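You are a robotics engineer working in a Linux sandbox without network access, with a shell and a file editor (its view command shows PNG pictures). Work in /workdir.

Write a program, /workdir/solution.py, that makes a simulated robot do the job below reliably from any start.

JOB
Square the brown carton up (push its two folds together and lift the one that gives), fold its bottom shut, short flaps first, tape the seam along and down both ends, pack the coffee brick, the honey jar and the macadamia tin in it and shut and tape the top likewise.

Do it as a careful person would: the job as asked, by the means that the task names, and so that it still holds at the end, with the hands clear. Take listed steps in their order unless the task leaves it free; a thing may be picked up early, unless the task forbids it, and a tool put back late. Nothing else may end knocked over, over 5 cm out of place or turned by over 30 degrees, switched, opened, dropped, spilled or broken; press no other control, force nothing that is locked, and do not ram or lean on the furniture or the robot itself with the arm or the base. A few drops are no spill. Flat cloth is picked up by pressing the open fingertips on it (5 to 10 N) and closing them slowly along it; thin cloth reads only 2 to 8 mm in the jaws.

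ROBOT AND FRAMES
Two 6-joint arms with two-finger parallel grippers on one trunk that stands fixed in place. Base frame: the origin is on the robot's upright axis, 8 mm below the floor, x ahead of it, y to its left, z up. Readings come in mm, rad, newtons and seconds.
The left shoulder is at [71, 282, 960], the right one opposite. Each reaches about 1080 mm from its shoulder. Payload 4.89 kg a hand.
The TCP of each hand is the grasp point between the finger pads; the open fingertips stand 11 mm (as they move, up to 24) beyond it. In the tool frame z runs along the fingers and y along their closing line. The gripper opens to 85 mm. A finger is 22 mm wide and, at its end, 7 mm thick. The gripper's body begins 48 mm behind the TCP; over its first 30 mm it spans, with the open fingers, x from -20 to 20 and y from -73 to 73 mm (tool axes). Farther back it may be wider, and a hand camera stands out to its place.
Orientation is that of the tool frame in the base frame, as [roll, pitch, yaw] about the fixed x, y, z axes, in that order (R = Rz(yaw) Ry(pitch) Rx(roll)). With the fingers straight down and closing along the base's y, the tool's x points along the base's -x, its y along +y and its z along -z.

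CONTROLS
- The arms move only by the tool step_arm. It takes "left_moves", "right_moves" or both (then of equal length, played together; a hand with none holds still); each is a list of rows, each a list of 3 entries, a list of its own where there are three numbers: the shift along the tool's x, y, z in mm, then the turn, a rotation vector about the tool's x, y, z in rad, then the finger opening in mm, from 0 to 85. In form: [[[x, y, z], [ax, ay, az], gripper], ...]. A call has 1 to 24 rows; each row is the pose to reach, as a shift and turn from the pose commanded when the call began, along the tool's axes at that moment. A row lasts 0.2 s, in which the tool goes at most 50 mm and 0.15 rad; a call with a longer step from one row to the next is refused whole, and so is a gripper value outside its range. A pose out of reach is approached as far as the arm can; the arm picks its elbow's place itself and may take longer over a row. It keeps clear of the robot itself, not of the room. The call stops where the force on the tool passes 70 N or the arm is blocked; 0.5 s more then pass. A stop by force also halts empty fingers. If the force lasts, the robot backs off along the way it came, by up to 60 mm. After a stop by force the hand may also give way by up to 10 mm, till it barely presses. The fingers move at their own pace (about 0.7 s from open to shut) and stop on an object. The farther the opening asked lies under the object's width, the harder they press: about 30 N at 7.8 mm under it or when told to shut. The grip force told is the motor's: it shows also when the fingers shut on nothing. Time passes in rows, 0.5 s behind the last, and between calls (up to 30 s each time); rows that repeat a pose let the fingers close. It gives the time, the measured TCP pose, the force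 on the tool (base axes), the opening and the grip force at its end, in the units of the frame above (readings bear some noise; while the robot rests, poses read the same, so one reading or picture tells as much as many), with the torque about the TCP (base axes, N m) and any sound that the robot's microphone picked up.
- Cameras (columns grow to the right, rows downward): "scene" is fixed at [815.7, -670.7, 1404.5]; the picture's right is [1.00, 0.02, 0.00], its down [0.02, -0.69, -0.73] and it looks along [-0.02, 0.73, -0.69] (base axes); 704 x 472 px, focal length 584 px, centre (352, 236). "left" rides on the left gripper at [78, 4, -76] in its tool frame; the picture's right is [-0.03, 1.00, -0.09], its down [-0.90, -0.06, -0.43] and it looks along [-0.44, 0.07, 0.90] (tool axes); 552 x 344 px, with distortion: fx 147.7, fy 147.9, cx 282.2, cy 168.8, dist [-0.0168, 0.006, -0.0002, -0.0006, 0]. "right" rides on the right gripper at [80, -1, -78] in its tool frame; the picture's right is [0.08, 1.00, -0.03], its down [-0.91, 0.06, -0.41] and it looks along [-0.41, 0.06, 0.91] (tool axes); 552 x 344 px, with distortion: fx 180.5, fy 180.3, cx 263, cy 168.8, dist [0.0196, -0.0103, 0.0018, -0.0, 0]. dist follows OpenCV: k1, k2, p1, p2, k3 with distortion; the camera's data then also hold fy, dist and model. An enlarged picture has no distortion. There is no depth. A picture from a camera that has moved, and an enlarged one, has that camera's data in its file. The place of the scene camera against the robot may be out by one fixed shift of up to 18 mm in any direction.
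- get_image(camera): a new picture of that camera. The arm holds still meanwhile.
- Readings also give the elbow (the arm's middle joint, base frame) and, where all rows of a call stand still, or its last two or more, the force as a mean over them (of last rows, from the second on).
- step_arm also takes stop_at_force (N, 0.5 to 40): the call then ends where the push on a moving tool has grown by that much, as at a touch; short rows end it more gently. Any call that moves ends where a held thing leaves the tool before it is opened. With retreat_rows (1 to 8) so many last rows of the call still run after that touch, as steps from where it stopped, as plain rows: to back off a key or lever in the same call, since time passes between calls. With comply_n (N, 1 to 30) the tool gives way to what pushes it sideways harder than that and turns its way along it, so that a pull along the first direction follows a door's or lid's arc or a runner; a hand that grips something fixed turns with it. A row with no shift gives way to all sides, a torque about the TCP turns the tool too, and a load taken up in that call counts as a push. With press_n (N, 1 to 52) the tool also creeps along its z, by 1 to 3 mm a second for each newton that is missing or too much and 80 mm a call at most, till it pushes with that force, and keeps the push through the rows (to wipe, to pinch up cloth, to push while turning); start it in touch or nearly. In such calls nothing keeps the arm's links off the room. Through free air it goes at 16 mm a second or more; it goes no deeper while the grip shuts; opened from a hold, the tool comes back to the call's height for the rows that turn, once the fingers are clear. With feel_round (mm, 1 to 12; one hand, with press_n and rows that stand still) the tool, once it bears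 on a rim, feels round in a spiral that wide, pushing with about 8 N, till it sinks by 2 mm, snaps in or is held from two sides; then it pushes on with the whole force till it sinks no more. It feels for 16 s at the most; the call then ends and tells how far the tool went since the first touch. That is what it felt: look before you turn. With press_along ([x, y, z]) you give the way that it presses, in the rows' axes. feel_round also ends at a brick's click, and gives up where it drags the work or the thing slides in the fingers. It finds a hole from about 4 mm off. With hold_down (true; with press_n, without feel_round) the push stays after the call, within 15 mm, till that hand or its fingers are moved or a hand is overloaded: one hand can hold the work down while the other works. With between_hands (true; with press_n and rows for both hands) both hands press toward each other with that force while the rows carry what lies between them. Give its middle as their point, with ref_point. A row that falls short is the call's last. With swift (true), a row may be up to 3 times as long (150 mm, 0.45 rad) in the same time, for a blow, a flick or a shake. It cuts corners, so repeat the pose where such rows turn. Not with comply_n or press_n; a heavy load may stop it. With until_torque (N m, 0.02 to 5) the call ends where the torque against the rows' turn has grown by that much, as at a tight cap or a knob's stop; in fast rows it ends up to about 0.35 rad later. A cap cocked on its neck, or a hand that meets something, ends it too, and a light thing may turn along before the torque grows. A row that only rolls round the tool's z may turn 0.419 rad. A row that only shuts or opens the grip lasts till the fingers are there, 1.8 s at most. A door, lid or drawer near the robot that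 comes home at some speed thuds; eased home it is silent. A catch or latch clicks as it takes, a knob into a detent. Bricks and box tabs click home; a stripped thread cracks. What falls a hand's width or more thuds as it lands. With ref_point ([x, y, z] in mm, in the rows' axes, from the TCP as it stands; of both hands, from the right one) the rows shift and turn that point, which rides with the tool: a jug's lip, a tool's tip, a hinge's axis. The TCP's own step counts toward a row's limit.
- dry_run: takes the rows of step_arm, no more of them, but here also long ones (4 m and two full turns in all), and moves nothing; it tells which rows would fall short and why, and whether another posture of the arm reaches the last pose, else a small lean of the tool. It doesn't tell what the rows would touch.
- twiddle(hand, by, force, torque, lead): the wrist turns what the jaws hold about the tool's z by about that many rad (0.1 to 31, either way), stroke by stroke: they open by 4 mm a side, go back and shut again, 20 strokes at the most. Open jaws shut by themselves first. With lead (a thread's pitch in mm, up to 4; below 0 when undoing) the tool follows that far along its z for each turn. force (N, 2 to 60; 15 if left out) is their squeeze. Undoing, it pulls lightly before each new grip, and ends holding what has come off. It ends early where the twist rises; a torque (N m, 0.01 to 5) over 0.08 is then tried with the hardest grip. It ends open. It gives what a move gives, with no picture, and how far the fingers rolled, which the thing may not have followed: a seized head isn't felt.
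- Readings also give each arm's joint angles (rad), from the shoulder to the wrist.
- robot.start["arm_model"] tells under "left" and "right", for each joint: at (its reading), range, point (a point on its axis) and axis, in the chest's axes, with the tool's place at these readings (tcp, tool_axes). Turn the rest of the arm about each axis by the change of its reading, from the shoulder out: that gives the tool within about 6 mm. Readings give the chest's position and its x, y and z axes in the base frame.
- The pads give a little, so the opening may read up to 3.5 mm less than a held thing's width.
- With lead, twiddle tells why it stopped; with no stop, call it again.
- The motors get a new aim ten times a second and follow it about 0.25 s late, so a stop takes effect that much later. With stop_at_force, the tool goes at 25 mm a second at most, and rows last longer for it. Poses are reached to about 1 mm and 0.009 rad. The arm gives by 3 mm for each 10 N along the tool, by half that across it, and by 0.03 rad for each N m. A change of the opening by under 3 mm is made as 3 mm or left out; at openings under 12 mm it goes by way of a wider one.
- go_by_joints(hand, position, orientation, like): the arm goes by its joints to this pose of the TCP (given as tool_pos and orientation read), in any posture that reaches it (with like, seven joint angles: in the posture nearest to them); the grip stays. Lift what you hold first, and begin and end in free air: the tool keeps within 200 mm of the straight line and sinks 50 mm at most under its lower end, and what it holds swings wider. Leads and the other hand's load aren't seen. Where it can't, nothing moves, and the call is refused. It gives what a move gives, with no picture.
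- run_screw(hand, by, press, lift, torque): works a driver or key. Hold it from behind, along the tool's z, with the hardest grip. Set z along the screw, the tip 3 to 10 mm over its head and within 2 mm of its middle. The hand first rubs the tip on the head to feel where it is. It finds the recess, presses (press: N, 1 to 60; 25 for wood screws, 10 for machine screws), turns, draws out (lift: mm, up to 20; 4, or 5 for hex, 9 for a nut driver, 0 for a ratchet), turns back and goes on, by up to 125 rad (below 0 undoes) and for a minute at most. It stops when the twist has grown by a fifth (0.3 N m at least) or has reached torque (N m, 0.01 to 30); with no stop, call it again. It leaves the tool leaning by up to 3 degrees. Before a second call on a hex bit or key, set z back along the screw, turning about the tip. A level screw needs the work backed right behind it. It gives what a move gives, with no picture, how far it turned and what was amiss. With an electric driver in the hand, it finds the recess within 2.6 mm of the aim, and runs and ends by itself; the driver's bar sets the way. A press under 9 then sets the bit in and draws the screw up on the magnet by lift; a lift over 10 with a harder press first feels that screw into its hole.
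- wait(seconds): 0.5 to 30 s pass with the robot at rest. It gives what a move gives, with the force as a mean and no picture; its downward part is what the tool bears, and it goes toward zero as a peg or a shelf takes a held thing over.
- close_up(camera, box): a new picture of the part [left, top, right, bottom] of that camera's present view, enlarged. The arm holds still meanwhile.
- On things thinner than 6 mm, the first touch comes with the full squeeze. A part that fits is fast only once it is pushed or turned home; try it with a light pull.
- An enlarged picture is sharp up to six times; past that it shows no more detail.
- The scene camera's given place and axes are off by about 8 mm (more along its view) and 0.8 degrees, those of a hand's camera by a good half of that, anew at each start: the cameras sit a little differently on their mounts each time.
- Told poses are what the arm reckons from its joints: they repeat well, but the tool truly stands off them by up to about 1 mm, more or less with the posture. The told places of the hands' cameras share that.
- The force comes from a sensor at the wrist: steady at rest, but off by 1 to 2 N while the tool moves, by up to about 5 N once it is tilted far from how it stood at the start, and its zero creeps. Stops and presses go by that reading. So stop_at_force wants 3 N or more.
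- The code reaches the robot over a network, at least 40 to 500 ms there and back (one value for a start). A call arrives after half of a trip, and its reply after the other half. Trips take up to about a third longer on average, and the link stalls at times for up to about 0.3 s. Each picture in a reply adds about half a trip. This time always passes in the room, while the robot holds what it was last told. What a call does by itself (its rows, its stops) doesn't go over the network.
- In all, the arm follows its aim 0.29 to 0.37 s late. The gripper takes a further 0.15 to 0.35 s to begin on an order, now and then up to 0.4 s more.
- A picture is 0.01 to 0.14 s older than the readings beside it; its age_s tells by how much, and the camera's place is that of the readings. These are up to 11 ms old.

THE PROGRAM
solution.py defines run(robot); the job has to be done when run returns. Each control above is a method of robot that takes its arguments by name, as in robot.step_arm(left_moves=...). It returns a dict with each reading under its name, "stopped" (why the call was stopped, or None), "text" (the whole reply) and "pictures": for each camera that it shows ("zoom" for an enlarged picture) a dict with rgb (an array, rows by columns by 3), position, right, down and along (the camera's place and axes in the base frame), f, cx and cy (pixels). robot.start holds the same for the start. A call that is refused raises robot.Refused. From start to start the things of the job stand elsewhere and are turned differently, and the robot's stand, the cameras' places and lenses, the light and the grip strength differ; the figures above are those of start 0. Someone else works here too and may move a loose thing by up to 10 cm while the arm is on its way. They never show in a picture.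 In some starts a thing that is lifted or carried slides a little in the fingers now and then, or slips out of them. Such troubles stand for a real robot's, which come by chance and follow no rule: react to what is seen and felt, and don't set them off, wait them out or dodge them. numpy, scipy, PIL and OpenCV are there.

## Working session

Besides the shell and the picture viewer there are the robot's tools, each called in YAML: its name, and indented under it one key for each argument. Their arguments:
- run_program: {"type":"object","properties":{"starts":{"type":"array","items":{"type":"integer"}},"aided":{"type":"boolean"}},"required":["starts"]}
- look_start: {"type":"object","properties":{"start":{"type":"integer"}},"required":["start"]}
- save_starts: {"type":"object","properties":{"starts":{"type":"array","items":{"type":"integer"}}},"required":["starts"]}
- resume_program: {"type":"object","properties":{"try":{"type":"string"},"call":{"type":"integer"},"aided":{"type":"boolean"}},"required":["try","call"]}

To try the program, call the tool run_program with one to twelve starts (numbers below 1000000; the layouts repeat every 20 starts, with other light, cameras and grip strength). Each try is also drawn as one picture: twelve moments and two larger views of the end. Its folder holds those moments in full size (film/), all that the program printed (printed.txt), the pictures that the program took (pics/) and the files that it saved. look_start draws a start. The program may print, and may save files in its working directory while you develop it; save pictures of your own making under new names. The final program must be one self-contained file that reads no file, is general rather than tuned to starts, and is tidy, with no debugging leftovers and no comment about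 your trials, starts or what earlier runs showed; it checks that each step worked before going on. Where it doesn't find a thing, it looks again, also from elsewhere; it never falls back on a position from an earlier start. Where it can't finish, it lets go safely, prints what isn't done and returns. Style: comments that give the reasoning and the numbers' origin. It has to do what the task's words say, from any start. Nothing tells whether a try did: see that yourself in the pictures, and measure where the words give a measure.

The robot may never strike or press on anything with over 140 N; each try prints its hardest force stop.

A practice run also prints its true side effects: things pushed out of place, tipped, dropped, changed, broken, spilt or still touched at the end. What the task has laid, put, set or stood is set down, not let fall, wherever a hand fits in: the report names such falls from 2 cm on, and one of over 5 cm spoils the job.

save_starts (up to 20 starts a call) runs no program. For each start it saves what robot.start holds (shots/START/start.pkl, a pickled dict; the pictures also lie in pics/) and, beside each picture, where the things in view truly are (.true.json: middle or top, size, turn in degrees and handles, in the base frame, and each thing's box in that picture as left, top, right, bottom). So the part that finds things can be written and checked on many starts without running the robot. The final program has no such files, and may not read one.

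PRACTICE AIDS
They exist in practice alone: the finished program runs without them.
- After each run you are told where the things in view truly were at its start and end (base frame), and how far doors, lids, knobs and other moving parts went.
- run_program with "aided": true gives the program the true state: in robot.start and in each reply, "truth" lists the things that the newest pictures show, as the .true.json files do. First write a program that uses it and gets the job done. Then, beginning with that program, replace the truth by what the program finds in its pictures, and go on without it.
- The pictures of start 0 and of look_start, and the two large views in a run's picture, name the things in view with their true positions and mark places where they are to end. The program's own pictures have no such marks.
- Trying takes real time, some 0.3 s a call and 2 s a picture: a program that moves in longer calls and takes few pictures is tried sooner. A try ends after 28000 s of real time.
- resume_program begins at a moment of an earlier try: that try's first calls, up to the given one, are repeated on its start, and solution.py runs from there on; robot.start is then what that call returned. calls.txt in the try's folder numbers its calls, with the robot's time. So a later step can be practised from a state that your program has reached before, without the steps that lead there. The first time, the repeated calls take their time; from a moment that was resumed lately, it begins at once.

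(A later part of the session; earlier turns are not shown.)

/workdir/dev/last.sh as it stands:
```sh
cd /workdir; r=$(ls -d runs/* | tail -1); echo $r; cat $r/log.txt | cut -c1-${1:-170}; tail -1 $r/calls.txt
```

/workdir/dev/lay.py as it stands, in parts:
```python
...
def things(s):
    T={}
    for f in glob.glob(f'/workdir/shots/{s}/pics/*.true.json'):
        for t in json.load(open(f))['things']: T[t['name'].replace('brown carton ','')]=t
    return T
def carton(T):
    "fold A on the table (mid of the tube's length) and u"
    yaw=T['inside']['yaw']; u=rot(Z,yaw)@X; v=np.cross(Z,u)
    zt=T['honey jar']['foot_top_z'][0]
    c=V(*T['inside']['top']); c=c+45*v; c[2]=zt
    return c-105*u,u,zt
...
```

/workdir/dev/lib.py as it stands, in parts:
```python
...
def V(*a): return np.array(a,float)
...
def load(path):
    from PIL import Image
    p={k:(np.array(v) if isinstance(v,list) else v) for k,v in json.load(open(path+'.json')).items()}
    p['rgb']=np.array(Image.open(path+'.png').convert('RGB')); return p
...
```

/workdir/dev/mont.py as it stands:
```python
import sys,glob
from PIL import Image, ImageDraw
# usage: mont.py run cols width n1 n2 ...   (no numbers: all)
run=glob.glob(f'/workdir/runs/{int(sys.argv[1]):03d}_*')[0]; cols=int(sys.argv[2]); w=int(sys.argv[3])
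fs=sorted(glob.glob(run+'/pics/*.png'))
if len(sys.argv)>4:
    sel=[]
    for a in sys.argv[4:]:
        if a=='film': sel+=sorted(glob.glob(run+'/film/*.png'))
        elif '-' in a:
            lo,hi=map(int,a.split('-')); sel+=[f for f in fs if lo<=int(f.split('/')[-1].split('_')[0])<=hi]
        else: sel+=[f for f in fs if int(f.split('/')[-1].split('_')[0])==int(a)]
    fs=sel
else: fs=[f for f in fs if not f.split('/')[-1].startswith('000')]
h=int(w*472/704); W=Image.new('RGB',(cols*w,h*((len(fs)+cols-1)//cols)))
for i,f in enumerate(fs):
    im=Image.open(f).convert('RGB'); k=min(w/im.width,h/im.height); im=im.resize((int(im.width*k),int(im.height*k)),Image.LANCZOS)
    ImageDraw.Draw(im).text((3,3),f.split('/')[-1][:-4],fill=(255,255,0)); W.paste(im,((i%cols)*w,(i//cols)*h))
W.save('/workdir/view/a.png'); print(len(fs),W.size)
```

```bash
cd /workdir && sh dev/last.sh 400 && python3 dev/mont.py 35 3 500
```

```text
runs/035_start11
10 -8 9 0 [1.1, 1.4, 1.1, 4.3, 5.0, 'rip']
18 -28 9 10 [-0.2, -0.1, 2.3, 2.8, 4.1, 'rip']
25 -48 9 -10 [1.3, 1.7, 1.8, 4.1, 'rip']
[27] zoom scene [180, 100, 440, 280]
42 -66 9 -20 [2.5, 2.7, 3.8, 4.1, 6.4, 6.6, 6.3, 6.4, 8.8, 8.8, 8.8, 8.7, 10.8]
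47 -66 9 -15 [3.1, 5.0, 'rip']
[49] zoom scene [180, 100, 440, 280]
63 -66 9 0 [2.1, 2.4, 4.1, 4.2, 6.6, 6.6, 6.7, 6.7, 8.7, 8.8, 8.4, 10.6]
95 -84 35 0 [4.2, 4.4, 6.1, 6.1, 6.0, 6.2, 5.8, 5.9, 6.8, 6.8, 7.8, 7.8, 7.9, 7.8, 7.8, 7.7, 8.0, 8.1, 8.3, 8.9, 8.9, 8.9, 8.6, 8.7, 8.7, 9.1]
106 -102 35 0 [0.5, 0.4, 0.5, 0.4, 3.0, 3.0, 3.2, 5.3, 'rip']
[108] zoom scene [180, 100, 440, 280]
317 526.6 s close_up
3 (1500, 335)
```

View /workdir/view/a.png

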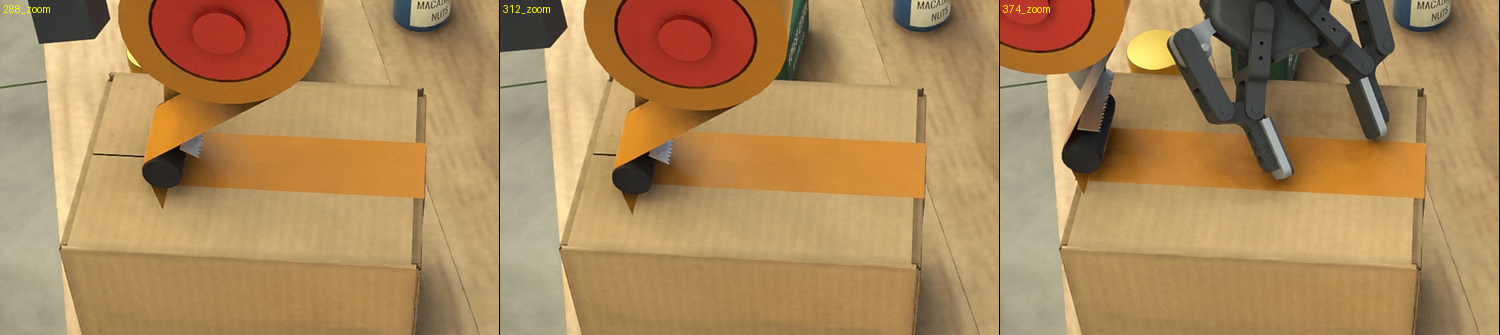

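```bash
cd /workdir
ls runs/016_start11 dev; ls dev/* | head -30; cut -c1-230 runs/016_start11/log.txt | head -40; cut -c1-200 runs/015_start11/log.txt | tail -30
```

```text
dev:
__pycache__
last.sh
lay.py
lib.py
mont.py
t1.py

runs/016_start11:
calls.txt
film.png
log.txt
pics
printed.txt
solution.py
dev/last.sh
dev/lay.py
dev/lib.py
dev/mont.py
dev/t1.py

dev/__pycache__:
lib.cpython-313.pyc
[[-0.   1.   0. ]
 [ 0.9  0.1 -0.4]
 [-0.4 -0.  -0.9]]
65 th 66.7 FL [ 0.4  3.8 -1.4] FR [ 0.3 -2.6  1.5] [838.0, -131.0, 736.0] -87.0 1
75 th 77.7 FL [-0.2  2.9 -1.4] FR [ 0.6 -1.8  0. ] [840.0, -155.0, 738.0] -87.0 2
90 th 93.4 FL [-0.3  1.8 -1.1] FR [ 0.2 -2.3 -0.4] [842.0, -190.0, 741.0] -87.0 3
75 th 77.7 FL [ 0.   1.4 -0.7] FR [ 0.  -0.7 -0.3] [842.0, -190.0, 741.0] -87.0 3
60 th 62.3 FL [-0.3  0.6 -0.7] FR [ 0.6 -0.1 -0.1] [841.0, -189.0, 741.0] -87.0 2
50 th 52.8 FL [-0.3  0.7 -0.4] FR [ 0.3  0.1 -0.2] [842.0, -189.0, 739.0] -87.0 3
40 th 42.7 FL [-0.1  0.6 -0.2] FR [ 0.5 -0.2 -0.1] [842.0, -189.0, 738.0] -87.0 2
30 th 34.5 FL [0.  0.6 0.1] FR [ 0.5 -0.1  0.9] [841.0, -189.0, 738.0] -87.0 2
20 th 34.5 FL [-0.3  0.8  0.1] FR [0.5 0.8 0.4] [841.0, -189.0, 738.0] -87.0 2
[[-0.8 -0.1  0.6]
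 [-0.   1.   0. ]
 [-0.6 -0.  -0.8]]
pin th 33.8 FL [0.1 2.  9.2] FR [0.5 0.7 0.4] [846.0, -189.0, 734.0] -88.0 0
[14] pic scene
[15] pic left
35 th 36.6 FL [0.1 1.5 9. ] FR [-0.3 -0.5 -0.1] [846.0, -189.0, 734.0] -88.0 0
50 th 50.8 FL [0.2 2.2 9. ] FR [ 1.4 -2.8  0.7] [846.0, -189.0, 734.0] -88.0 0
65 th 63.3 FL [-1.6  3.6  9.5] FR [ 4.  -6.   1.2] [846.0, -186.0, 735.0] -87.0 1
80 th 79.1 FL [0.3 1.8 9.3] FR [ 1.  -1.7  0.5] [847.0, -185.0, 735.0] -87.0 1
95 th 93.7 FL [0.9 2.  9.4] FR [ 1.1 -1.8  1.2] [847.0, -185.0, 734.0] -87.0 0
105 th 104.1 FL [0.9 1.6 9.3] FR [ 1.5 -1.7  1.3] [847.0, -185.0, 734.0] -87.0 0
90 th 89.2 FL [0.5 2.3 9.6] FR [ 1.1 -0.3 -0.8] [847.0, -185.0, 734.0] -87.0 0
75 th 74.0 FL [0.6 2.2 9.5] FR [ 0.  -0.3  0.8] [847.0, -185.0, 734.0] -87.0 0
60 th 59.0 FL [0.5 2.7 9.7] FR [0.6 0.2 0. ] [847.0, -185.0, 734.0] -87.0 0
45 th 55.4 FL [0.9 2.2 9.4] FR [0.  0.  0.8] [847.0, -185.0, 734.0] -87.0 0
60 th 58.8 FL [0.9 1.9 9.2] FR [-0.2 -0.7  0. ] [847.0, -185.0, 734.0] -87.0 0
75 th 73.9 FL [1.  1.9 9.3] FR [ 1.4 -0.8 -0.4] [847.0, -185.0, 734.0] -87.0 0
90 th 89.1 FL [0.7 1.9 9.3] FR [ 0.7 -1.5  0.3] [847.0, -185.0, 734.0] -87.0 0
105 th 104.0 FL [0.9 1.6 9.5] FR [ 2.  -2.6  1.6] [847.0, -185.0, 734.0] -87.0 0
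120 th 119.5 FL [0.9 2.  9.3] FR [ 0.8 -1.7 -0.6] [847.0, -185.0, 734.0] -87.0 0
105 th 104.3 FL [0.7 2.5 9.5] FR [1.3 0.1 0.2] [847.0, -185.0, 734.0] -87.0 0
90 th 89.3 FL [0.7 2.3 9.8] FR [-0.2 -0.1 -0.1] [847.0, -185.0, 734.0] -87.0 0
75 th 74.2 FL [0.8 2.1 9.7] FR [ 1.3  0.8 -0.1] [847.0, -185.0, 734.0] -87.0 0
60 th 59.3 FL [0.7 1.9 9.6] FR [0.7 0.6 0.3] [847.0, -185.0, 734.0] -87.0 0
45 th 59.2 FL [0.5 2.4 9.5] FR [1.4 0.5 0.3] [847.0, -185.0, 734.0] -87.0 0
60 th 59.2 FL [0.7 1.8 9.3] FR [ 0.7  0.3 -0.2] [847.0, -185.0, 734.0] -87.0 0
75 th 73.9 FL [0.8 2.  9.4] FR [ 1.3 -1.1 -0.1] [847.0, -185.0, 734.0] -87.0 0
[1] t=27.6  |R p=[ 759.8 -420.1  960.1] e=[0. 0. 0.] a=0.000 F=[-2.1 -1.1 -4.1] g=21.9/21.5
[2] t=31.2  |L p=[775.6 127.7 952.3] e=[-0.4  0.7  0.3] a=0.002 F=[0.3 0.3 0.4] g=85.2/0.0
travel right [  1.9  54.2  37.2  90.3  45.  -91.6]
[3] t=36.9  |R p=[ 828.5 -234.5  996.6] e=[ 0.   0.1 -0. ] a=0.008 F=[ 0.1 -0.4 -4.2] g=21.9/21.7
[4] t=41.5  |R p=[ 883.   -88.  1026.1] e=[ 0.1 -0.3  0.6] a=0.007 F=[ 2.4  0.1 -5. ] g=21.9/22.5
   truth: BW=178.0 LW=2.0 RW=2.0 bb=0 bt=0 fb=0 ft=0 lb=0 lt=0 rt=-0 gun@[900, -81, 974]/90/94
[5] t=43.0  |R p=[882.9 -87.7 965.8] e=[ 0.  -0.   0.3] a=0.008 F=[ 1.9  0.4 -4.1] g=21.9/21.4
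[6] t=45.4  |R p=[882.9 -87.7 948.2] e=[ 0.  -0.  12.7] a=0.008 F=[ 2.2  0.7 -1.9] g=21.9/21.8 STOP stopped in row 9 (right hand): the force on the tool changed by as much as was asked; the commanded 
[7] t=46.5  |R p=[882.9 -87.7 948.2] e=[0. 0. 2.] a=0.001 F=[2.9 0.7 2.3] g=21.9/22.2
[8] t=48.5  |R p=[855.3 -90.1 948.3] e=[ 0.4 -0.9  2.1] a=0.001 F=[3.4 1.6 2.2] g=21.9/22.1
   truth: BW=178.0 LW=2.0 RW=2.0 bb=0 bt=0 fb=0 ft=0 lb=0 lt=0 rb=-0 rt=-0 gun@[872, -82, 896]/91/94
[9] t=50.5  |R p=[827.5 -91.7 948.4] e=[ 0.5 -1.1  2.2] a=0.001 F=[3.1 1.1 2.9] g=21.9/21.6
   truth: BW=178.0 LW=2.0 RW=2.0 bb=0 bt=0 fb=0 ft=0 lb=0 lt=0 rb=-0 rt=-0 gun@[844, -84, 896]/91/94
[10] t=52.8  |R p=[826.8 -90.7 980.7] e=[-0.2 -0.1 -0.5] a=0.002 F=[ 2.2  0.9 -5.6] g=21.9/21.6
   truth: BW=178.0 LW=2.0 RW=2.0 bb=0 bt=0 fb=0 ft=0 lb=0 lt=0 rb=-0 rt=-0 gun@[844, -83, 929]/91/94
[11] pic left
[12] t=54.7  |R p=[883.6 -87.6 965.3] e=[ 0.7  0.1 -0.2] a=0.004 F=[ 1.8  1.5 -5.1] g=21.9/22.1
[13] t=57.0  |R p=[883.2 -87.2 948.4] e=[ 0.3  0.5 12.9] a=0.003 F=[ 2.9  1.3 -2.9] g=21.9/21.7 STOP stopped in row 8 (right hand): the force on the tool changed by as much as was asked; the commanded
[14] t=58.1  |R p=[883.3 -88.4 948.1] e=[ 0.1 -1.2  5.7] a=0.004 F=[3.1 0.9 6.7] g=21.9/22.0
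[15] t=60.1  |R p=[856.  -89.9 948.2] e=[ 0.8 -1.2  5.8] a=0.009 F=[3.3 1.1 7.1] g=21.9/21.8
   truth: BW=178.0 LW=2.0 RW=2.0 bb=0 bt=0 fb=0 ft=0 lb=0 lt=0 rt=-0 gun@[873, -82, 896]/90/94
[16] t=62.2  |R p=[828.  -91.3 948.1] e=[ 0.7 -1.2  5.7] a=0.008 F=[4.  0.8 7.4] g=21.9/21.9
   truth: BW=178.0 LW=2.0 RW=2.0 bb=0 bt=0 fb=0 ft=0 lb=0 lt=0 rb=-0 gun@[845, -84, 896]/91/94
[17] t=64.4  |R p=[827. -91. 977.] e=[-0.3 -0.9 -0.4] a=0.001 F=[ 1.6  1.3 -5.1] g=21.9/21.6
   truth: BW=178.0 LW=2.0 RW=2.0 bb=0 bt=0 fb=0 ft=0 lb=0 lt=0 rb=-0 gun@[844, -84, 925]/93/94
[18] pic left
[19] t=66.4  |R p=[895.4 -87.1 961.7] e=[-80.   -4.3  37.4] a=0.287 F=[ 3.2  0.9 -4.9] g=21.9/22.0 TXT right hand out of reach, approached as far as the arm can: row 4 (row 4: joint 3 at its end (1 is
```

```bash
cd /workdir && for n in 010 011 016 017; do echo "== $n"; tail -n +3 runs/${n}_start11/solution.py; done; cut -c1-210 runs/011_start11/log.txt | grep -v truth | head -24;  tail -12 runs/016_start11/log.txt | cut -c1-100
```

```text
== 010
def run(robot):
    quiet()
    b=Bot(robot); u=rot(Z,-87)@X; v=np.cross(Z,u); b.g={'left':60,'right':60}; zt=732
    b.cmd['right']=(V(851,-339.2,783.3)+21*(-u)*0+V(0,10,0),b.cmd['right'][1])
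    p0=V(853,-379.5,753)
    def at(t): 
        t=np.radians(t); return p0+150*(np.sin(t)-0.035)*Z-150*(1-np.cos(t))*u
    for t,k in ((20,15),(30,0),(45,0),(60,0),(57,0),(54,0),(50,0),(45,0),(35,0),(25,0),(15,0)):
        b.go(right=[(at(t)-u*k,None,60)],left=[(None,)],step=10,tag=str(t)); b.angles()
    b.call('wait',seconds=10); b.angles()
== 011
def run(robot):
    quiet()
    b=Bot(robot); b.watch=['red tape gun']; zt=732
    u=rot(Z,-87)@X; v=np.cross(Z,u); O=V(839,-120,zt); Rc=np.column_stack([v,-u,Z]); P=lambda a,bb,h: O+a*u+bb*v+h*Z
    G=V(920,-537,761); Rg=rot(Z,17); grip=V(-45,-20,0)
    p=G+Rg@grip; R=Rg@DOWN
    b.go(right=[(p+120*Z,R,55),(p,R,55)],left=[(P(-70,0,200),DOWN,0)])
    b.go(right=[(p,R,0)]*5); b.pic('right'); b.angles()
    b.go(right=[(p+20*Z,R,0)],step=5); b.angles()
    b.go(right=[(p+230*Z+V(-100,0,0),R,0)],step=25); b.angles(); b.pic('right')
    def gun(roller,psi):
        x=-u*np.sin(np.radians(psi))-Z*np.cos(np.radians(psi)); z=-v; Rg=np.column_stack([x,np.cross(z,x),z])
        return roller-Rg@(V(141.5,-50.5,0)-grip),Rg@DOWN,0
    b.go(right=[gun(P(220,0,100),0)],step=25,turn=0.1); b.angles()
    b.go(left=[(P(-85,0,50),rot(X,-20)@DOWN,0)]); b.go(left=[(P(-85,0,10),None,0)],stop_at_force=10,step=5)
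    b.go(left=[(b.cmd['left'][0]-4*Z,)])
    b.go(right=[gun(P(220,0,40),0)],step=25,turn=0.1); b.pic('right'); b.pic('scene'); b.angles()
    b.go(right=[gun(P(220,0,10),0)],step=3,stop_at_force=5); b.pic('right')
    b.go(right=[(b.cmd['right'][0]-1.5*Z,)])
    for k in range(4):
        b.go(right=[(b.cmd['right'][0]-25*u,)],step=5); b.angles()
    b.pic('right'); b.pic('scene')
    b.go(right=[(b.cmd['right'][0]-25*u+25*Z,)],step=5); b.angles()
    b.pic('right'); b.pic('scene')
== 016
def run(robot):
    quiet()
    b=Bot(robot); u=rot(Z,-87)@X; v=np.cross(Z,u); b.g={'left':60,'right':60}; zt=732; b.verbose=False
    K=kins(pickle.load(open('/workdir/shots/11/start.pkl','rb')))
    Rc=np.column_stack([v,-u,Z]); RL=rot(Z,-90)@Rc@DOWN; RR=rot(Z,90)@Rc@DOWN
    A=V(838,-115,zt)-105*u
    def th(): return [t['now'] for t in b.last['truth'] if t['name'].endswith(('left wall','right wall'))][0]
    def cen(): return [t for t in b.last['truth'] if t['name']=='brown carton'][0]
    def rep(s): print(s,'th',th(),'FL',b.force('left'),'FR',b.force('right'),cen()['centre'],cen()['yaw'],cen()['tilt'])
    def right(A,t):
        t=np.radians(t); s=150 if t<np.pi/2 else 138
        return A+(210+s*np.cos(t)+3*np.sin(t)+11)*u+(138*np.sin(t)+3+19)*Z,RR,60
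    def left(A,lean):
        R=rot(v,-lean)@RL; return A-2*u+(2+22*np.sin(np.radians(lean)))*Z+R@V(11,0,-19),R,60
    print(left(A,25)[1])
    for t,s,l in((65,15,8),(75,40,18),(90,75,27)):
        b.go(left=[left(A+s*u,l)],right=[right(A+s*u,t)],step=10); rep(t)
    A=A+75*u
    for t in(75,60,50,40,30,20):
        b.go(right=[right(A,t)],step=10); rep(t)
    RP=rot(u,35)@Rc@DOWN; print(RP)
    A=V(*cen()['centre'][:2],zt)-105*u
    pin=A+115*u-113*v+RP@V(-11,0,-19)
    p,R=b.cmd['left']
    b.go(left=[(p-20*u+10*Z,),(p-40*u+180*Z,),(pin-60*v+200*Z,RP,60),(pin-50*v+8*Z,),(pin+8*Z,)])
    b.go(left=[(pin-10*Z,)],step=3,stop_at_force=6); b.go(left=[(b.cmd['left'][0]-6*Z,)]); rep('pin'); b.pic('scene'); b.pic('left')
    t0=20
    for top in(105,120,135,150):
        for t in list(range(t0+15,top,15))+[top]:
            b.go(right=[right(A,(t0+t)/2),right(A,t)],step=15); rep(t); t0=t
        for t in range(top-15,30,-15):
            b.go(right=[right(A,(t0+t)/2),right(A,t)],step=15); rep(t); t0=t
            if th()>t+6: break
    b.pic('scene')
== 017
def run(robot):
    quiet()
    b=Bot(robot); b.g={'left':60,'right':60}; zt=732; b.verbose=False
    def rep(s): print(s,flaps(b),'FL',b.force('left'),'FR',b.force('right'))
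    u=rot(Z,-81)@X; v=np.cross(Z,u); c=V(852,-163,zt+76)
    pl,Rl=b.cmd['left']; pr,Rr=b.cmd['right']
    b.go(left=[(pl+10*Z-10*v,),(pl+40*Z-90*v,),(pl+100*Z-130*v-100*u,)],right=[(pr+30*u+30*Z,)]); rep('clear')
    both=lambda f:dict(left=f('left'),right=f('right'))
    b.go(**both(lambda h:[sq(h,c+60*Z,u,30,65,170),sq(h,c,u,30,65,130)])); rep('beside')
    for half in(114,110,108,106,104,103):
        b.go(**both(lambda h:[sq(h,c,u,30,65,half)]),step=5); rep(half)
    b.pic('scene')
    c1=V(780,-160,zt+170)
    b.go(**both(lambda h:[sq(h,c+40*Z,u,30,65,103)]),step=15); rep('lift')
    for k in range(1,7):
        t=k/6; b.go(**both(lambda h:[sq(h,(c+40*Z)*(1-t)+c1*t+25*np.sin(np.pi*t)*Z,rot(Z,-9*t)@u,30+90*t,65-20*t,103)]),step=20,turn=0.07); rep(t)
    b.pic('scene')
    for z in(140,132,128,126,124):
        b.go(**both(lambda h:[sq(h,V(780,-160,zt+z),-Y,120,45,103)]),step=10); rep(z)
    b.go(**both(lambda h:[sq(h,V(780,-160,zt+z),-Y,120,45,140)]),step=10); rep('free')
    b.go(**both(lambda h:[sq(h,V(700,-160,zt+z+30),-Y,60,60,220)])); rep('free')
    b.pic('scene'); b.pic('left'); b.pic('right')
[1] t=2.8  |L p=[829.6 -44.6 934.2] e=[-5.7  5.5  2.2] a=0.003 F=[-0.1  0.   0. ] g=0.0/15.8 |R p=[ 882.4 -569.6  880.4] e=[ -0.4  -0.3 119.4] a=0.006 F=[ 1.1  0.  -0.5] g=55.2/0.1 TXT left hand out of reach, a
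[2] t=5.5  |R p=[ 882.4 -569.2  880.2] e=[ -0.4   0.1 119.2] a=0.003 F=[0.5 0.5 0.2] g=0.0/16.6
[3] pic right
[4] t=7.4  |R p=[ 882.3 -569.   900.7] e=[ -0.5   0.3 119.7] a=0.003 F=[ 0.6  0.4 -1. ] g=0.0/16.4
[5] t=10.2  |R p=[ 782.8 -569.3 1110.5] e=[ -0.   -0.  119.5] a=0.002 F=[ 0.4 -0.3 -1.1] g=0.0/16.4
[6] pic right
[7] t=16.1  |R p=[ 837.2 -410.3 1133.3] e=[ -1.1  -0.3 120.3] a=0.004 F=[-3.7 -3.2  0.1] g=0.0/16.5
[8] t=18.2  |R p=[ 849.6 -377.5 1137.3] e=[ -2.5  -7.3 118.8] a=0.108 F=[-3.3 -2.5 -0.5] g=0.0/16.5 TXT right hand out of reach, approached as far as the arm can: row 6 (row 6: joint 6 at its end (1 is at the s
[9] t=19.9  |L p=[829.3 -29.5 784.9] e=[-5.3  5.6  2.9] a=0.003 F=[ 0.8 -0.3 -0.1] g=0.0/15.8
[10] t=22.1  |L p=[829.2 -29.7 764.1] e=[-5.4  5.4 22.1] a=0.005 F=[-0.5 -0.7  2.5] g=0.0/16.2 STOP stopped in row 7 (left hand): the force on the tool changed by as much as was asked; the commanded pose now li
[11] t=23.1  |L p=[829.3 -29.6 763.5] e=[0.1 0.1 3.4] a=0.002 F=[-2.3 -0.1  9.1] g=0.0/15.7
[12] t=24.6  |R p=[ 848.7 -372.2 1077.7] e=[ -3.4  -2.  119.2] a=0.108 F=[-3.6 -3.1  0.4] g=0.0/16.7
[13] pic right
[14] pic scene
[15] t=27.9  |R p=[ 848.2 -369.5 1048.2] e=[ -3.9   0.7 119.7] a=0.107 F=[-3.4 -2.4 -0.4] g=0.0/16.6
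[16] pic right
[17] t=29.2  |R p=[ 848.1 -369.3 1046.2] e=[ -4.    0.9 119.2] a=0.108 F=[-3.5 -1.9 -0.4] g=0.0/16.3
[18] t=31.1  |R p=[ 848.7 -344.9 1048.1] e=[ -2.1   0.3 121.1] a=0.108 F=[-2.8 -3.  -0.8] g=0.0/16.6
[19] t=32.9  |R p=[ 849.1 -319.7 1051.3] e=[ -0.4   0.5 124.3] a=0.107 F=[-3.2 -3.3 -0.4] g=0.0/16.7
[20] t=34.8  |R p=[ 849.7 -295.1 1052.9] e=[  1.5   0.2 125.9] a=0.108 F=[-3.4 -3.2 -0.6] g=0.0/16.8
[21] t=36.6  |R p=[ 850.  -269.8 1054.9] e=[  3.1   0.5 127.9] a=0.107 F=[-3.6 -3.2  0.4] g=0.0/16.6
[22] pic right
[23] pic scene
[24] t=39.6  |R p=[ 850.3 -247.3 1081.9] e=[  4.7  -2.  129.9] a=0.108 F=[-2.7 -3.1 -1. ] g=0.0/17.1
105 th 104.0 FL [0.5 2.  9.4] FR [ 1.5 -1.4  0.5] [847.0, -185.0, 734.0] -87.0 0
120 th 119.7 FL [0.8 2.  9.5] FR [ 0.5 -1.3 -0.7] [847.0, -185.0, 734.0] -87.0 0
135 th 135.0 FL [0.7 2.6 9.5] FR [ 0.1 -0.9  1.8] [847.0, -185.0, 734.0] -87.0 0
120 th 126.8 FL [0.2 2.6 9.3] FR [0.4 0.2 0.1] [847.0, -185.0, 734.0] -87.0 0
135 th 135.0 FL [0.7 2.4 9.2] FR [ 1.  -1.7  0.6] [847.0, -185.0, 734.0] -87.0 0
150 th 135.0 FL [3.  4.8 7.9] FR [ -0.3 -16.3  28.4] [852.0, -163.0, 734.0] -81.0 0
135 th 132.2 FL [0.6 2.5 1.5] FR [ 1.4 -0.1  0.6] [852.0, -163.0, 734.0] -81.0 0
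120 th 113.0 FL [0.9 2.3 1.3] FR [0.1 0.1 0. ] [852.0, -163.0, 734.0] -81.0 0
105 th 97.5 FL [0.6 1.8 1.7] FR [ 0.6  0.2 -0.4] [852.0, -163.0, 734.0] -81.0 0
90 th 87.9 FL [0.4 1.7 1.7] FR [1.6 0.7 0.1] [852.0, -163.0, 734.0] -81.0 0
75 th 87.9 FL [0.5 1.8 1.4] FR [ 1.  -0.2  0.1] [852.0, -163.0, 734.0] -81.0 0
[50] pic scene
```

```bash
cd /workdir && for n in 008 009; do echo "== $n"; tail -n +3 runs/${n}_start11/solution.py; done; python3 - <<'E'
import re
for n in('009','010'):
    L=open(f'/workdir/runs/{n}_start11/log.txt').read().split('\n')
    for i,l in enumerate(L):
        if l.startswith('[') and 'p=' in l:
            t=L[i+1] if i+1<len(L) else ''
            print(n,l.split('|')[0],re.findall(r'(?:p|F)=\[[^\]]*\]',l),re.findall(r'LW=\S+|carton@.*',t))
E
python3 dev/lay.py
```

```text
== 008
def run(robot):
    quiet()
    b=Bot(robot); u=rot(Z,-87)@X; b.g={'left':60,'right':60}
    for k in range(8):
        b.go(right=[(b.cmd['right'][0]-4*u,None,60)],left=[(None,)]); b.angles()
        if b.force('right')@u<10: break
    for k in range(5):
        b.go(right=[(b.cmd['right'][0]+6*Z,None,60)],left=[(None,)]); b.angles()
    b.pic('scene'); b.angles()
== 009
def run(robot):
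    quiet()
    b=Bot(robot); u=rot(Z,-87)@X; v=np.cross(Z,u); b.g={'left':60,'right':60}; zt=732
    th=lambda: [t['now'] for t in b.last['truth'] if t['name'].endswith(('left wall','right wall'))][0]
    p0=b.cmd['right'][0]
    for k in range(1,5):
        t=np.radians(2+k*3)
        b.go(right=[(p0+150*(np.sin(t)-0.035)*Z-150*(1-np.cos(t))*u,None,60)],left=[(None,)]); b.angles()
    if th()<5:
        return
    def at(t): 
        t=np.radians(t); return p0+150*(np.sin(t)-0.035)*Z-150*(1-np.cos(t))*u
    for t in (20,30,45,60):
        b.go(right=[(at(t)+u*min(t-14,12),None,60)],left=[(None,)],step=10,tag=str(t)); b.angles()
    for t in (57,54,50,45,35,25,15):
        b.go(right=[(at(t)+u*12,None,60)],left=[(None,)],step=10,tag=str(t)); b.angles()
    b.call('wait',seconds=10); b.angles()
009 [1] t=34.5   ['p=[834.3  10.6 753.7]', 'F=[-1.7 19.7  1.8]', 'p=[ 852.1 -370.5  761. ]', 'F=[  2.  -20.8  -0.3]'] ['LW=2.0', 'carton@[839, -105, 736]/-87/1']
009 [2] t=35.5   ['p=[834.5  10.8 753.9]', 'F=[-1.8 19.7  1.4]', 'p=[ 852.3 -370.1  768.6]', 'F=[  2.  -20.3  -0.1]'] ['LW=2.0', 'carton@[839, -105, 738]/-87/2']
009 [3] t=36.6   ['p=[834.5  11.  753.9]', 'F=[-2.  20.5  1.9]', 'p=[ 852.1 -369.6  777. ]', 'F=[  1.1 -20.8   0.7]'] ['LW=2.0', 'carton@[839, -105, 741]/-87/4']
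009 [4] t=37.6   ['p=[834.5  11.2 753.9]', 'F=[-2.2 21.3  1.5]', 'p=[ 851.6 -368.6  784.9]', 'F=[  1.8 -23.1   1.2]'] ['LW=2.0', 'carton@[839, -105, 743]/-87/5']
010 [1] t=48.9 20  ['p=[833.8   9.6 753.5]', 'F=[-1.  17.2  1.4]', 'p=[ 851.3 -364.4  800.3]', 'F=[  2.1 -14.5   3.1]'] ['LW=20.4', 'carton@[839, -107, 734]/-87/0']
010 [2] t=50.3 30  ['p=[833.2   4.8 753.5]', 'F=[-0.9  5.7  0. ]', 'p=[ 851.6 -364.5  821.8]', 'F=[ 0.8 -4.7 -0.5]'] ['LW=23.0', 'carton@[838, -112, 739]/-87/3']
010 [3] t=52.0 45  ['p=[833.2   4.7 753.1]', 'F=[-0.5  5.1 -0.5]', 'p=[ 850.  -342.1  853.8]', 'F=[ 1.3 -4.4  0.1]'] ['LW=41.4', 'carton@[838, -113, 736]/-87/1']
010 [4] t=53.6 60  ['p=[832.8   4.  752.4]', 'F=[-0.7  3.1 -1.2]', 'p=[ 848.1 -311.   879.2]', 'F=[ 1.3 -3.  -0.4]'] ['LW=58.5', 'carton@[838, -115, 735]/-87/0']
010 [5] t=54.7 57  ['p=[832.9   3.2 753.1]', 'F=[-0.2  2.7 -0.8]', 'p=[ 848.2 -317.5  874.4]', 'F=[ 0.6 -1.   0.2]'] ['LW=56.3', 'carton@[838, -116, 734]/-87/0']
010 [6] t=55.7 54  ['p=[832.8   3.2 753.2]', 'F=[-0.4  2.4 -0.9]', 'p=[ 848.4 -323.3  870.3]', 'F=[ 1.2 -1.4  0.2]'] ['LW=53.6', 'carton@[838, -115, 734]/-87/0']
010 [7] t=57.0 50  ['p=[832.9   3.2 753.3]', 'F=[-0.5  2.  -0.2]', 'p=[ 849.3 -331.4  863.4]', 'F=[ 0.8 -1.4  0.3]'] ['LW=49.2', 'carton@[838, -115, 734]/-87/0']
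010 [8] t=58.2 45  ['p=[832.9   3.1 753.5]', 'F=[-0.4  2.   0.5]', 'p=[ 849.7 -341.2  853.6]', 'F=[ 0.7 -0.7 -0.3]'] ['LW=44.0', 'carton@[838, -115, 734]/-87/0']
010 [9] t=59.7 35  ['p=[832.9   3.1 753.6]', 'F=[-0.7  1.2  0.4]', 'p=[ 850.7 -356.1  833.2]', 'F=[-0.3 -0.6 -0.2]'] ['LW=34.5', 'carton@[838, -115, 734]/-87/0']
010 [10] t=61.1 25  ['p=[832.9   2.9 753.4]', 'F=[-0.2  0.5  0.2]', 'p=[ 851.3 -369.4  810.4]', 'F=[ 0.6  0.5 -0.1]'] ['LW=23.6', 'carton@[838, -114, 734]/-87/0']
010 [11] t=62.7 15  ['p=[832.9   3.  753.5]', 'F=[-0.3  1.1  0.5]', 'p=[ 851.8 -376.6  785.3]', 'F=[1.1 0.6 0. ]'] ['LW=15.7', 'carton@[838, -114, 734]/-87/0']
```

```bash
cd /workdir && cat dev/lay.py; ls view
```

```text
import sys; sys.path.insert(0,'/workdir/dev')
from lib import *
import glob
def things(s):
    T={}
    for f in glob.glob(f'/workdir/shots/{s}/pics/*.true.json'):
        for t in json.load(open(f))['things']: T[t['name'].replace('brown carton ','')]=t
    return T
def carton(T):
    "fold A on the table (mid of the tube's length) and u"
    yaw=T['inside']['yaw']; u=rot(Z,yaw)@X; v=np.cross(Z,u)
    zt=T['honey jar']['foot_top_z'][0]
    c=V(*T['inside']['top']); c=c+45*v; c[2]=zt
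    return c-105*u,u,zt
if __name__=='__main__':
    ims=[]
    for s in range(20):
        T=things(s); A,u,zt=carton(T); v=np.cross(Z,u)
        im=np.full((260,480,3),255,np.uint8)
        P=lambda p:(int((400-p[1])*0.42),int((1180-p[0])*0.42))
        poly=lambda pts,c:cv2.polylines(im,[np.array([P(p) for p in pts])],True,c,1,cv2.LINE_AA)
        for y in(-400,-200,0,200): cv2.line(im,P((1180,y)),P((560,y)),(220,220,220))
        for x in(660,800,1000,1085): cv2.line(im,P((x,400)),P((x,-800)),(200,200,200))
        poly([A-126*v,A+360*u-126*v,A+360*u+126*v,A+126*v],(0,80,160)); poly([A-51*v,A+360*u-51*v,A+360*u+51*v,A+51*v],(0,80,160))
        for k,c in(('honey jar',(0,160,255)),('macadamia tin',(255,0,0))): cv2.circle(im,P(T[k]['centre']),11,c,1,cv2.LINE_AA)
        t=T['coffee brick']; R=rot(Z,t['yaw']); poly([V(*t['centre'])+R@V(a*50,b*25,0) for a,b in((1,1),(1,-1),(-1,-1),(-1,1))],(0,140,0))
        if 'red tape gun' in T:
            t=T['red tape gun']; R=rot(Z,t['yaw']); c=V(*t['centre']); poly([c+R@V(a,b,0) for a,b in((-153,-9),(-153,-31),(153,-60),(130,-25),(80,50),(0,55),(-20,-9))],(0,0,255))
        for h,y in((0,420),(1,-420)): cv2.circle(im,P((60,y)),int(926*.42),(230,200,200),1)
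        cv2.putText(im,f"{s} yaw {T['inside']['yaw']:.0f}",(350,20),0,0.5,(0,0,0)); cv2.rectangle(im,(0,0),(479,259),(0,0,0))
        ims.append(im)
    cv2.imwrite('/workdir/view/a.png',np.vstack([np.hstack(ims[i:i+4]) for i in range(0,20,4)]))
a.png
b.png
m0.png
m12.png
m16.png
m4.png
m8.png
```

View /workdir/view/a.png

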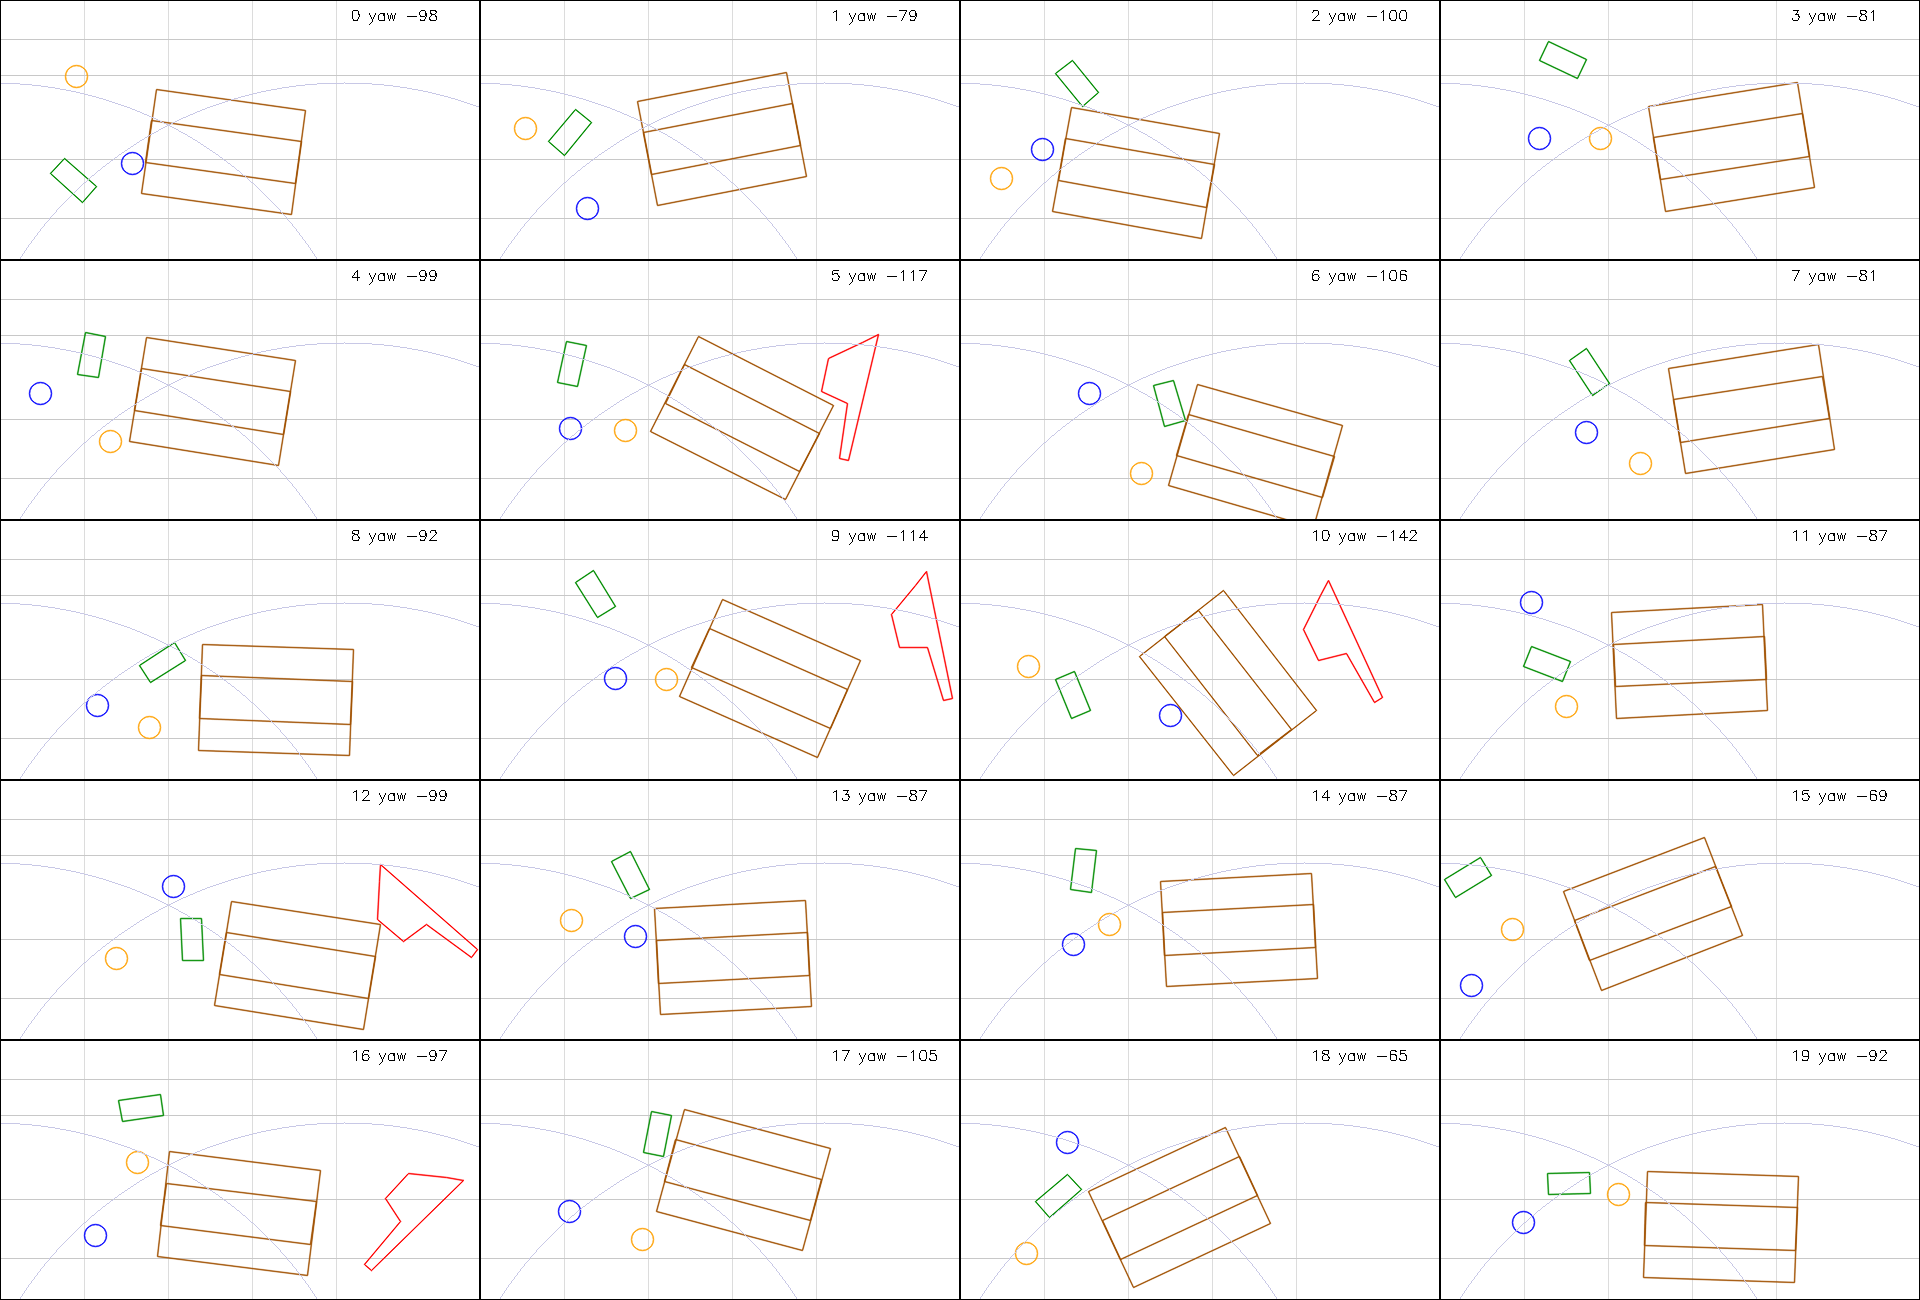

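save_starts:
  starts: [20,21,22,23,24,25,26,27,28,29,30,31,32,33,34,35,36,37,38,39]

```text
shots/20: start.pkl, pics/000_scene.true.json, pics/000_right.true.json, pics/000_left.true.json
shots/21: start.pkl, pics/000_scene.true.json, pics/000_right.true.json, pics/000_left.true.json
shots/22: start.pkl, pics/000_scene.true.json, pics/000_right.true.json, pics/000_left.true.json
shots/23: start.pkl, pics/000_scene.true.json, pics/000_right.true.json, pics/000_left.true.json
shots/24: start.pkl, pics/000_scene.true.json, pics/000_right.true.json, pics/000_left.true.json
shots/25: start.pkl, pics/000_scene.true.json, pics/000_right.true.json, pics/000_left.true.json
shots/26: start.pkl, pics/000_scene.true.json, pics/000_right.true.json, pics/000_left.true.json
shots/27: start.pkl, pics/000_scene.true.json, pics/000_right.true.json, pics/000_left.true.json
shots/28: start.pkl, pics/000_scene.true.json, pics/000_right.true.json, pics/000_left.true.json
shots/29: start.pkl, pics/000_scene.true.json, pics/000_right.true.json, pics/000_left.true.json
shots/30: start.pkl, pics/000_scene.true.json, pics/000_right.true.json, pics/000_left.true.json
shots/31: start.pkl, pics/000_scene.true.json, pics/000_right.true.json, pics/000_left.true.json
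shots/32: start.pkl, pics/000_scene.true.json, pics/000_right.true.json, pics/000_left.true.json
shots/33: start.pkl, pics/000_scene.true.json, pics/000_right.true.json, pics/000_left.true.json
shots/34: start.pkl, pics/000_scene.true.json, pics/000_right.true.json, pics/000_left.true.json
shots/35: start.pkl, pics/000_scene.true.json, pics/000_right.true.json, pics/000_left.true.json
shots/36: start.pkl, pics/000_scene.true.json, pics/000_right.true.json, pics/000_left.true.json
shots/37: start.pkl, pics/000_scene.true.json, pics/000_right.true.json, pics/000_left.true.json
shots/38: start.pkl, pics/000_scene.true.json, pics/000_right.true.json, pics/000_left.true.json
shots/39: start.pkl, pics/000_scene.true.json, pics/000_right.true.json, pics/000_left.true.json
```

```bash
cd /workdir && python3 - <<'E'
import sys; sys.path.insert(0,'dev')
from lay import *
for s in range(20):
    o=[]
    for k in(s,s+20):
        T=things(k); A,u,zt=carton(T); st=pickle.load(open(f'shots/{k}/start.pkl','rb'))
        o.append(f"A{A.astype(int)} {T['inside']['yaw']:.0f} b{V(*T['coffee brick']['centre'][:2]).astype(int)}t{T['coffee brick']['tilt']},{T['honey jar']['tilt']},{T['macadamia tin']['tilt']} j{V(*T['honey jar']['centre'][:2]).astype(int)}")
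    print(s,' | '.join(o), V(*st['left_tool_pos']).astype(int),V(*st['right_tool_pos']).astype(int))
E
```

```text
0 A[843  45 748] -98 b[751 225]t0,0,0 j[999 219] | A[843  45 748] -98 b[751 225]t0,0,0 j[999 219] [ 653  375 1092] [ 534 -170 1072]
1 A[814   0 746] -79 b[865 186]t0,0,0 j[874 291] | A[813   0 746] -79 b[865 186]t0,0,0 j[874 291] [ 692  326 1046] [ 593 -257 1019]
2 A[799 157 734] -100 b[982 121]t0,0,0 j[755 301] | A[799 157 734] -100 b[982 121]t0,0,0 j[755 301] [ 524  329 1044] [ 620 -187 1037]
3 A[ 802 -116  733] -81 b[1037  107]t0,0,0 j[850  18] | A[ 802 -116  733] -81 b[1037  107]t0,0,0 j[850  18] [ 525  196 1060] [ 602 -302 1070]
4 A[871  71 744] -99 b[953 181]t0,0,0 j[748 138] | A[871  71 744] -99 b[953 181]t0,0,0 j[748 138] [ 535  267 1066] [ 562 -250 1021]
5 A[884 -63 742] -117 b[933 181]t0,0,0 j[774  53] | A[884 -63 742] -117 b[933 181]t0,0,0 j[774  53] [ 611  293 1026] [ 680 -303  996]
6 A[ 763 -130  730] -106 b[839 -98]t0,0,0 j[672 -31] | A[ 763 -129  730] -106 b[839 -97]t0,0,0 j[672 -31] [ 550  106 1039] [ 529 -365  991]
7 A[ 797 -164  735] -81 b[913  44]t0,0,0 j[696 -78] | A[ 797 -164  735] -81 b[913  44]t0,0,0 j[696 -78] [ 549  112 1093] [ 552 -436 1083]
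8 A[757 -77 747] -92 b[840  13]t0,0,0 j[685  43] | A[757 -77 747] -92 b[840  13]t0,0,0 j[685  43] [ 623  177 1090] [ 679 -406 1000]
9 A[ 875 -125  731] -114 b[1003  125]t0,0,0 j[801 -45] | A[ 875 -125  731] -114 b[1003  125]t0,0,0 j[801 -45] [ 598  124 1045] [ 548 -323 1035]
10 A[ 933 -127  741] -142 b[763 131]t0,0,0 j[832 236] | A[ 933 -127  741] -142 b[763 131]t0,0,0 j[832 236] [ 524  198 1032] [ 545 -322  994]
11 A[833 -14 732] -87 b[837 145]t0,0,0 j[736  98] | A[833 -15 732] -87 b[837 145]t0,0,0 j[736  98] [ 635  207 1056] [ 566 -279 1025]
12 A[ 766 -130  745] -99 b[800 -57]t0,0,0 j[754 122] | A[ 766 -130  745] -99 b[799 -57]t0,0,0 j[754 121] [ 595  176 1045] [ 639 -382 1045]
13 A[747 -22 734] -87 b[953  42]t0,0,0 j[845 182] | A[747 -22 734] -87 b[953  43]t0,0,0 j[845 182] [ 609  188 1059] [ 581 -296 1025]
14 A[813 -84 745] -87 b[965 106]t0,0,0 j[836  44] | A[813 -84 745] -87 b[965 106]t0,0,0 j[836  44] [ 610  200 1096] [ 548 -361 1097]
15 A[797  61 730] -69 b[948 333]t0,0,0 j[823 227] | A[797  61 730] -69 b[948 333]t0,0,0 j[823 227] [ 544  288 1010] [ 540 -148 1090]
16 A[788  10 741] -97 b[1018   64]t0,0,0 j[888  73] | A[788  10 741] -97 b[1018   64]t0,0,0 j[888  73] [ 569  288 1037] [ 523 -200 1053]
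17 A[892 -53 735] -105 b[956 -23]t0,0,0 j[705  13] | A[892 -53 735] -105 b[956 -23]t0,0,0 j[705  13] [ 637  248 1080] [ 593 -248 1066]
18 A[704  40 742] -65 b[809 165]t0,0,0 j[671 242] | A[704  40 742] -65 b[809 165]t0,0,0 j[671 242] [ 525  192 1059] [ 522 -201 1017]
19 A[741 -88 731] -92 b[838  93]t0,0,0 j[811 -26] | A[741 -88 731] -92 b[838  93]t0,0,0 j[811 -26] [ 596  231 1082] [ 605 -369 1019]
```

```bash
cd /workdir && python3 - <<'E'
import cv2,numpy as np
ims=[cv2.resize(cv2.imread(f'shots/{s}/pics/000_scene.png'),(380,255),interpolation=cv2.INTER_AREA) for s in range(20,40)]
cv2.imwrite('view/a.png',np.vstack([np.hstack(ims[i:i+5]) for i in range(0,20,5)]))
E
```

```text
(no output)
```

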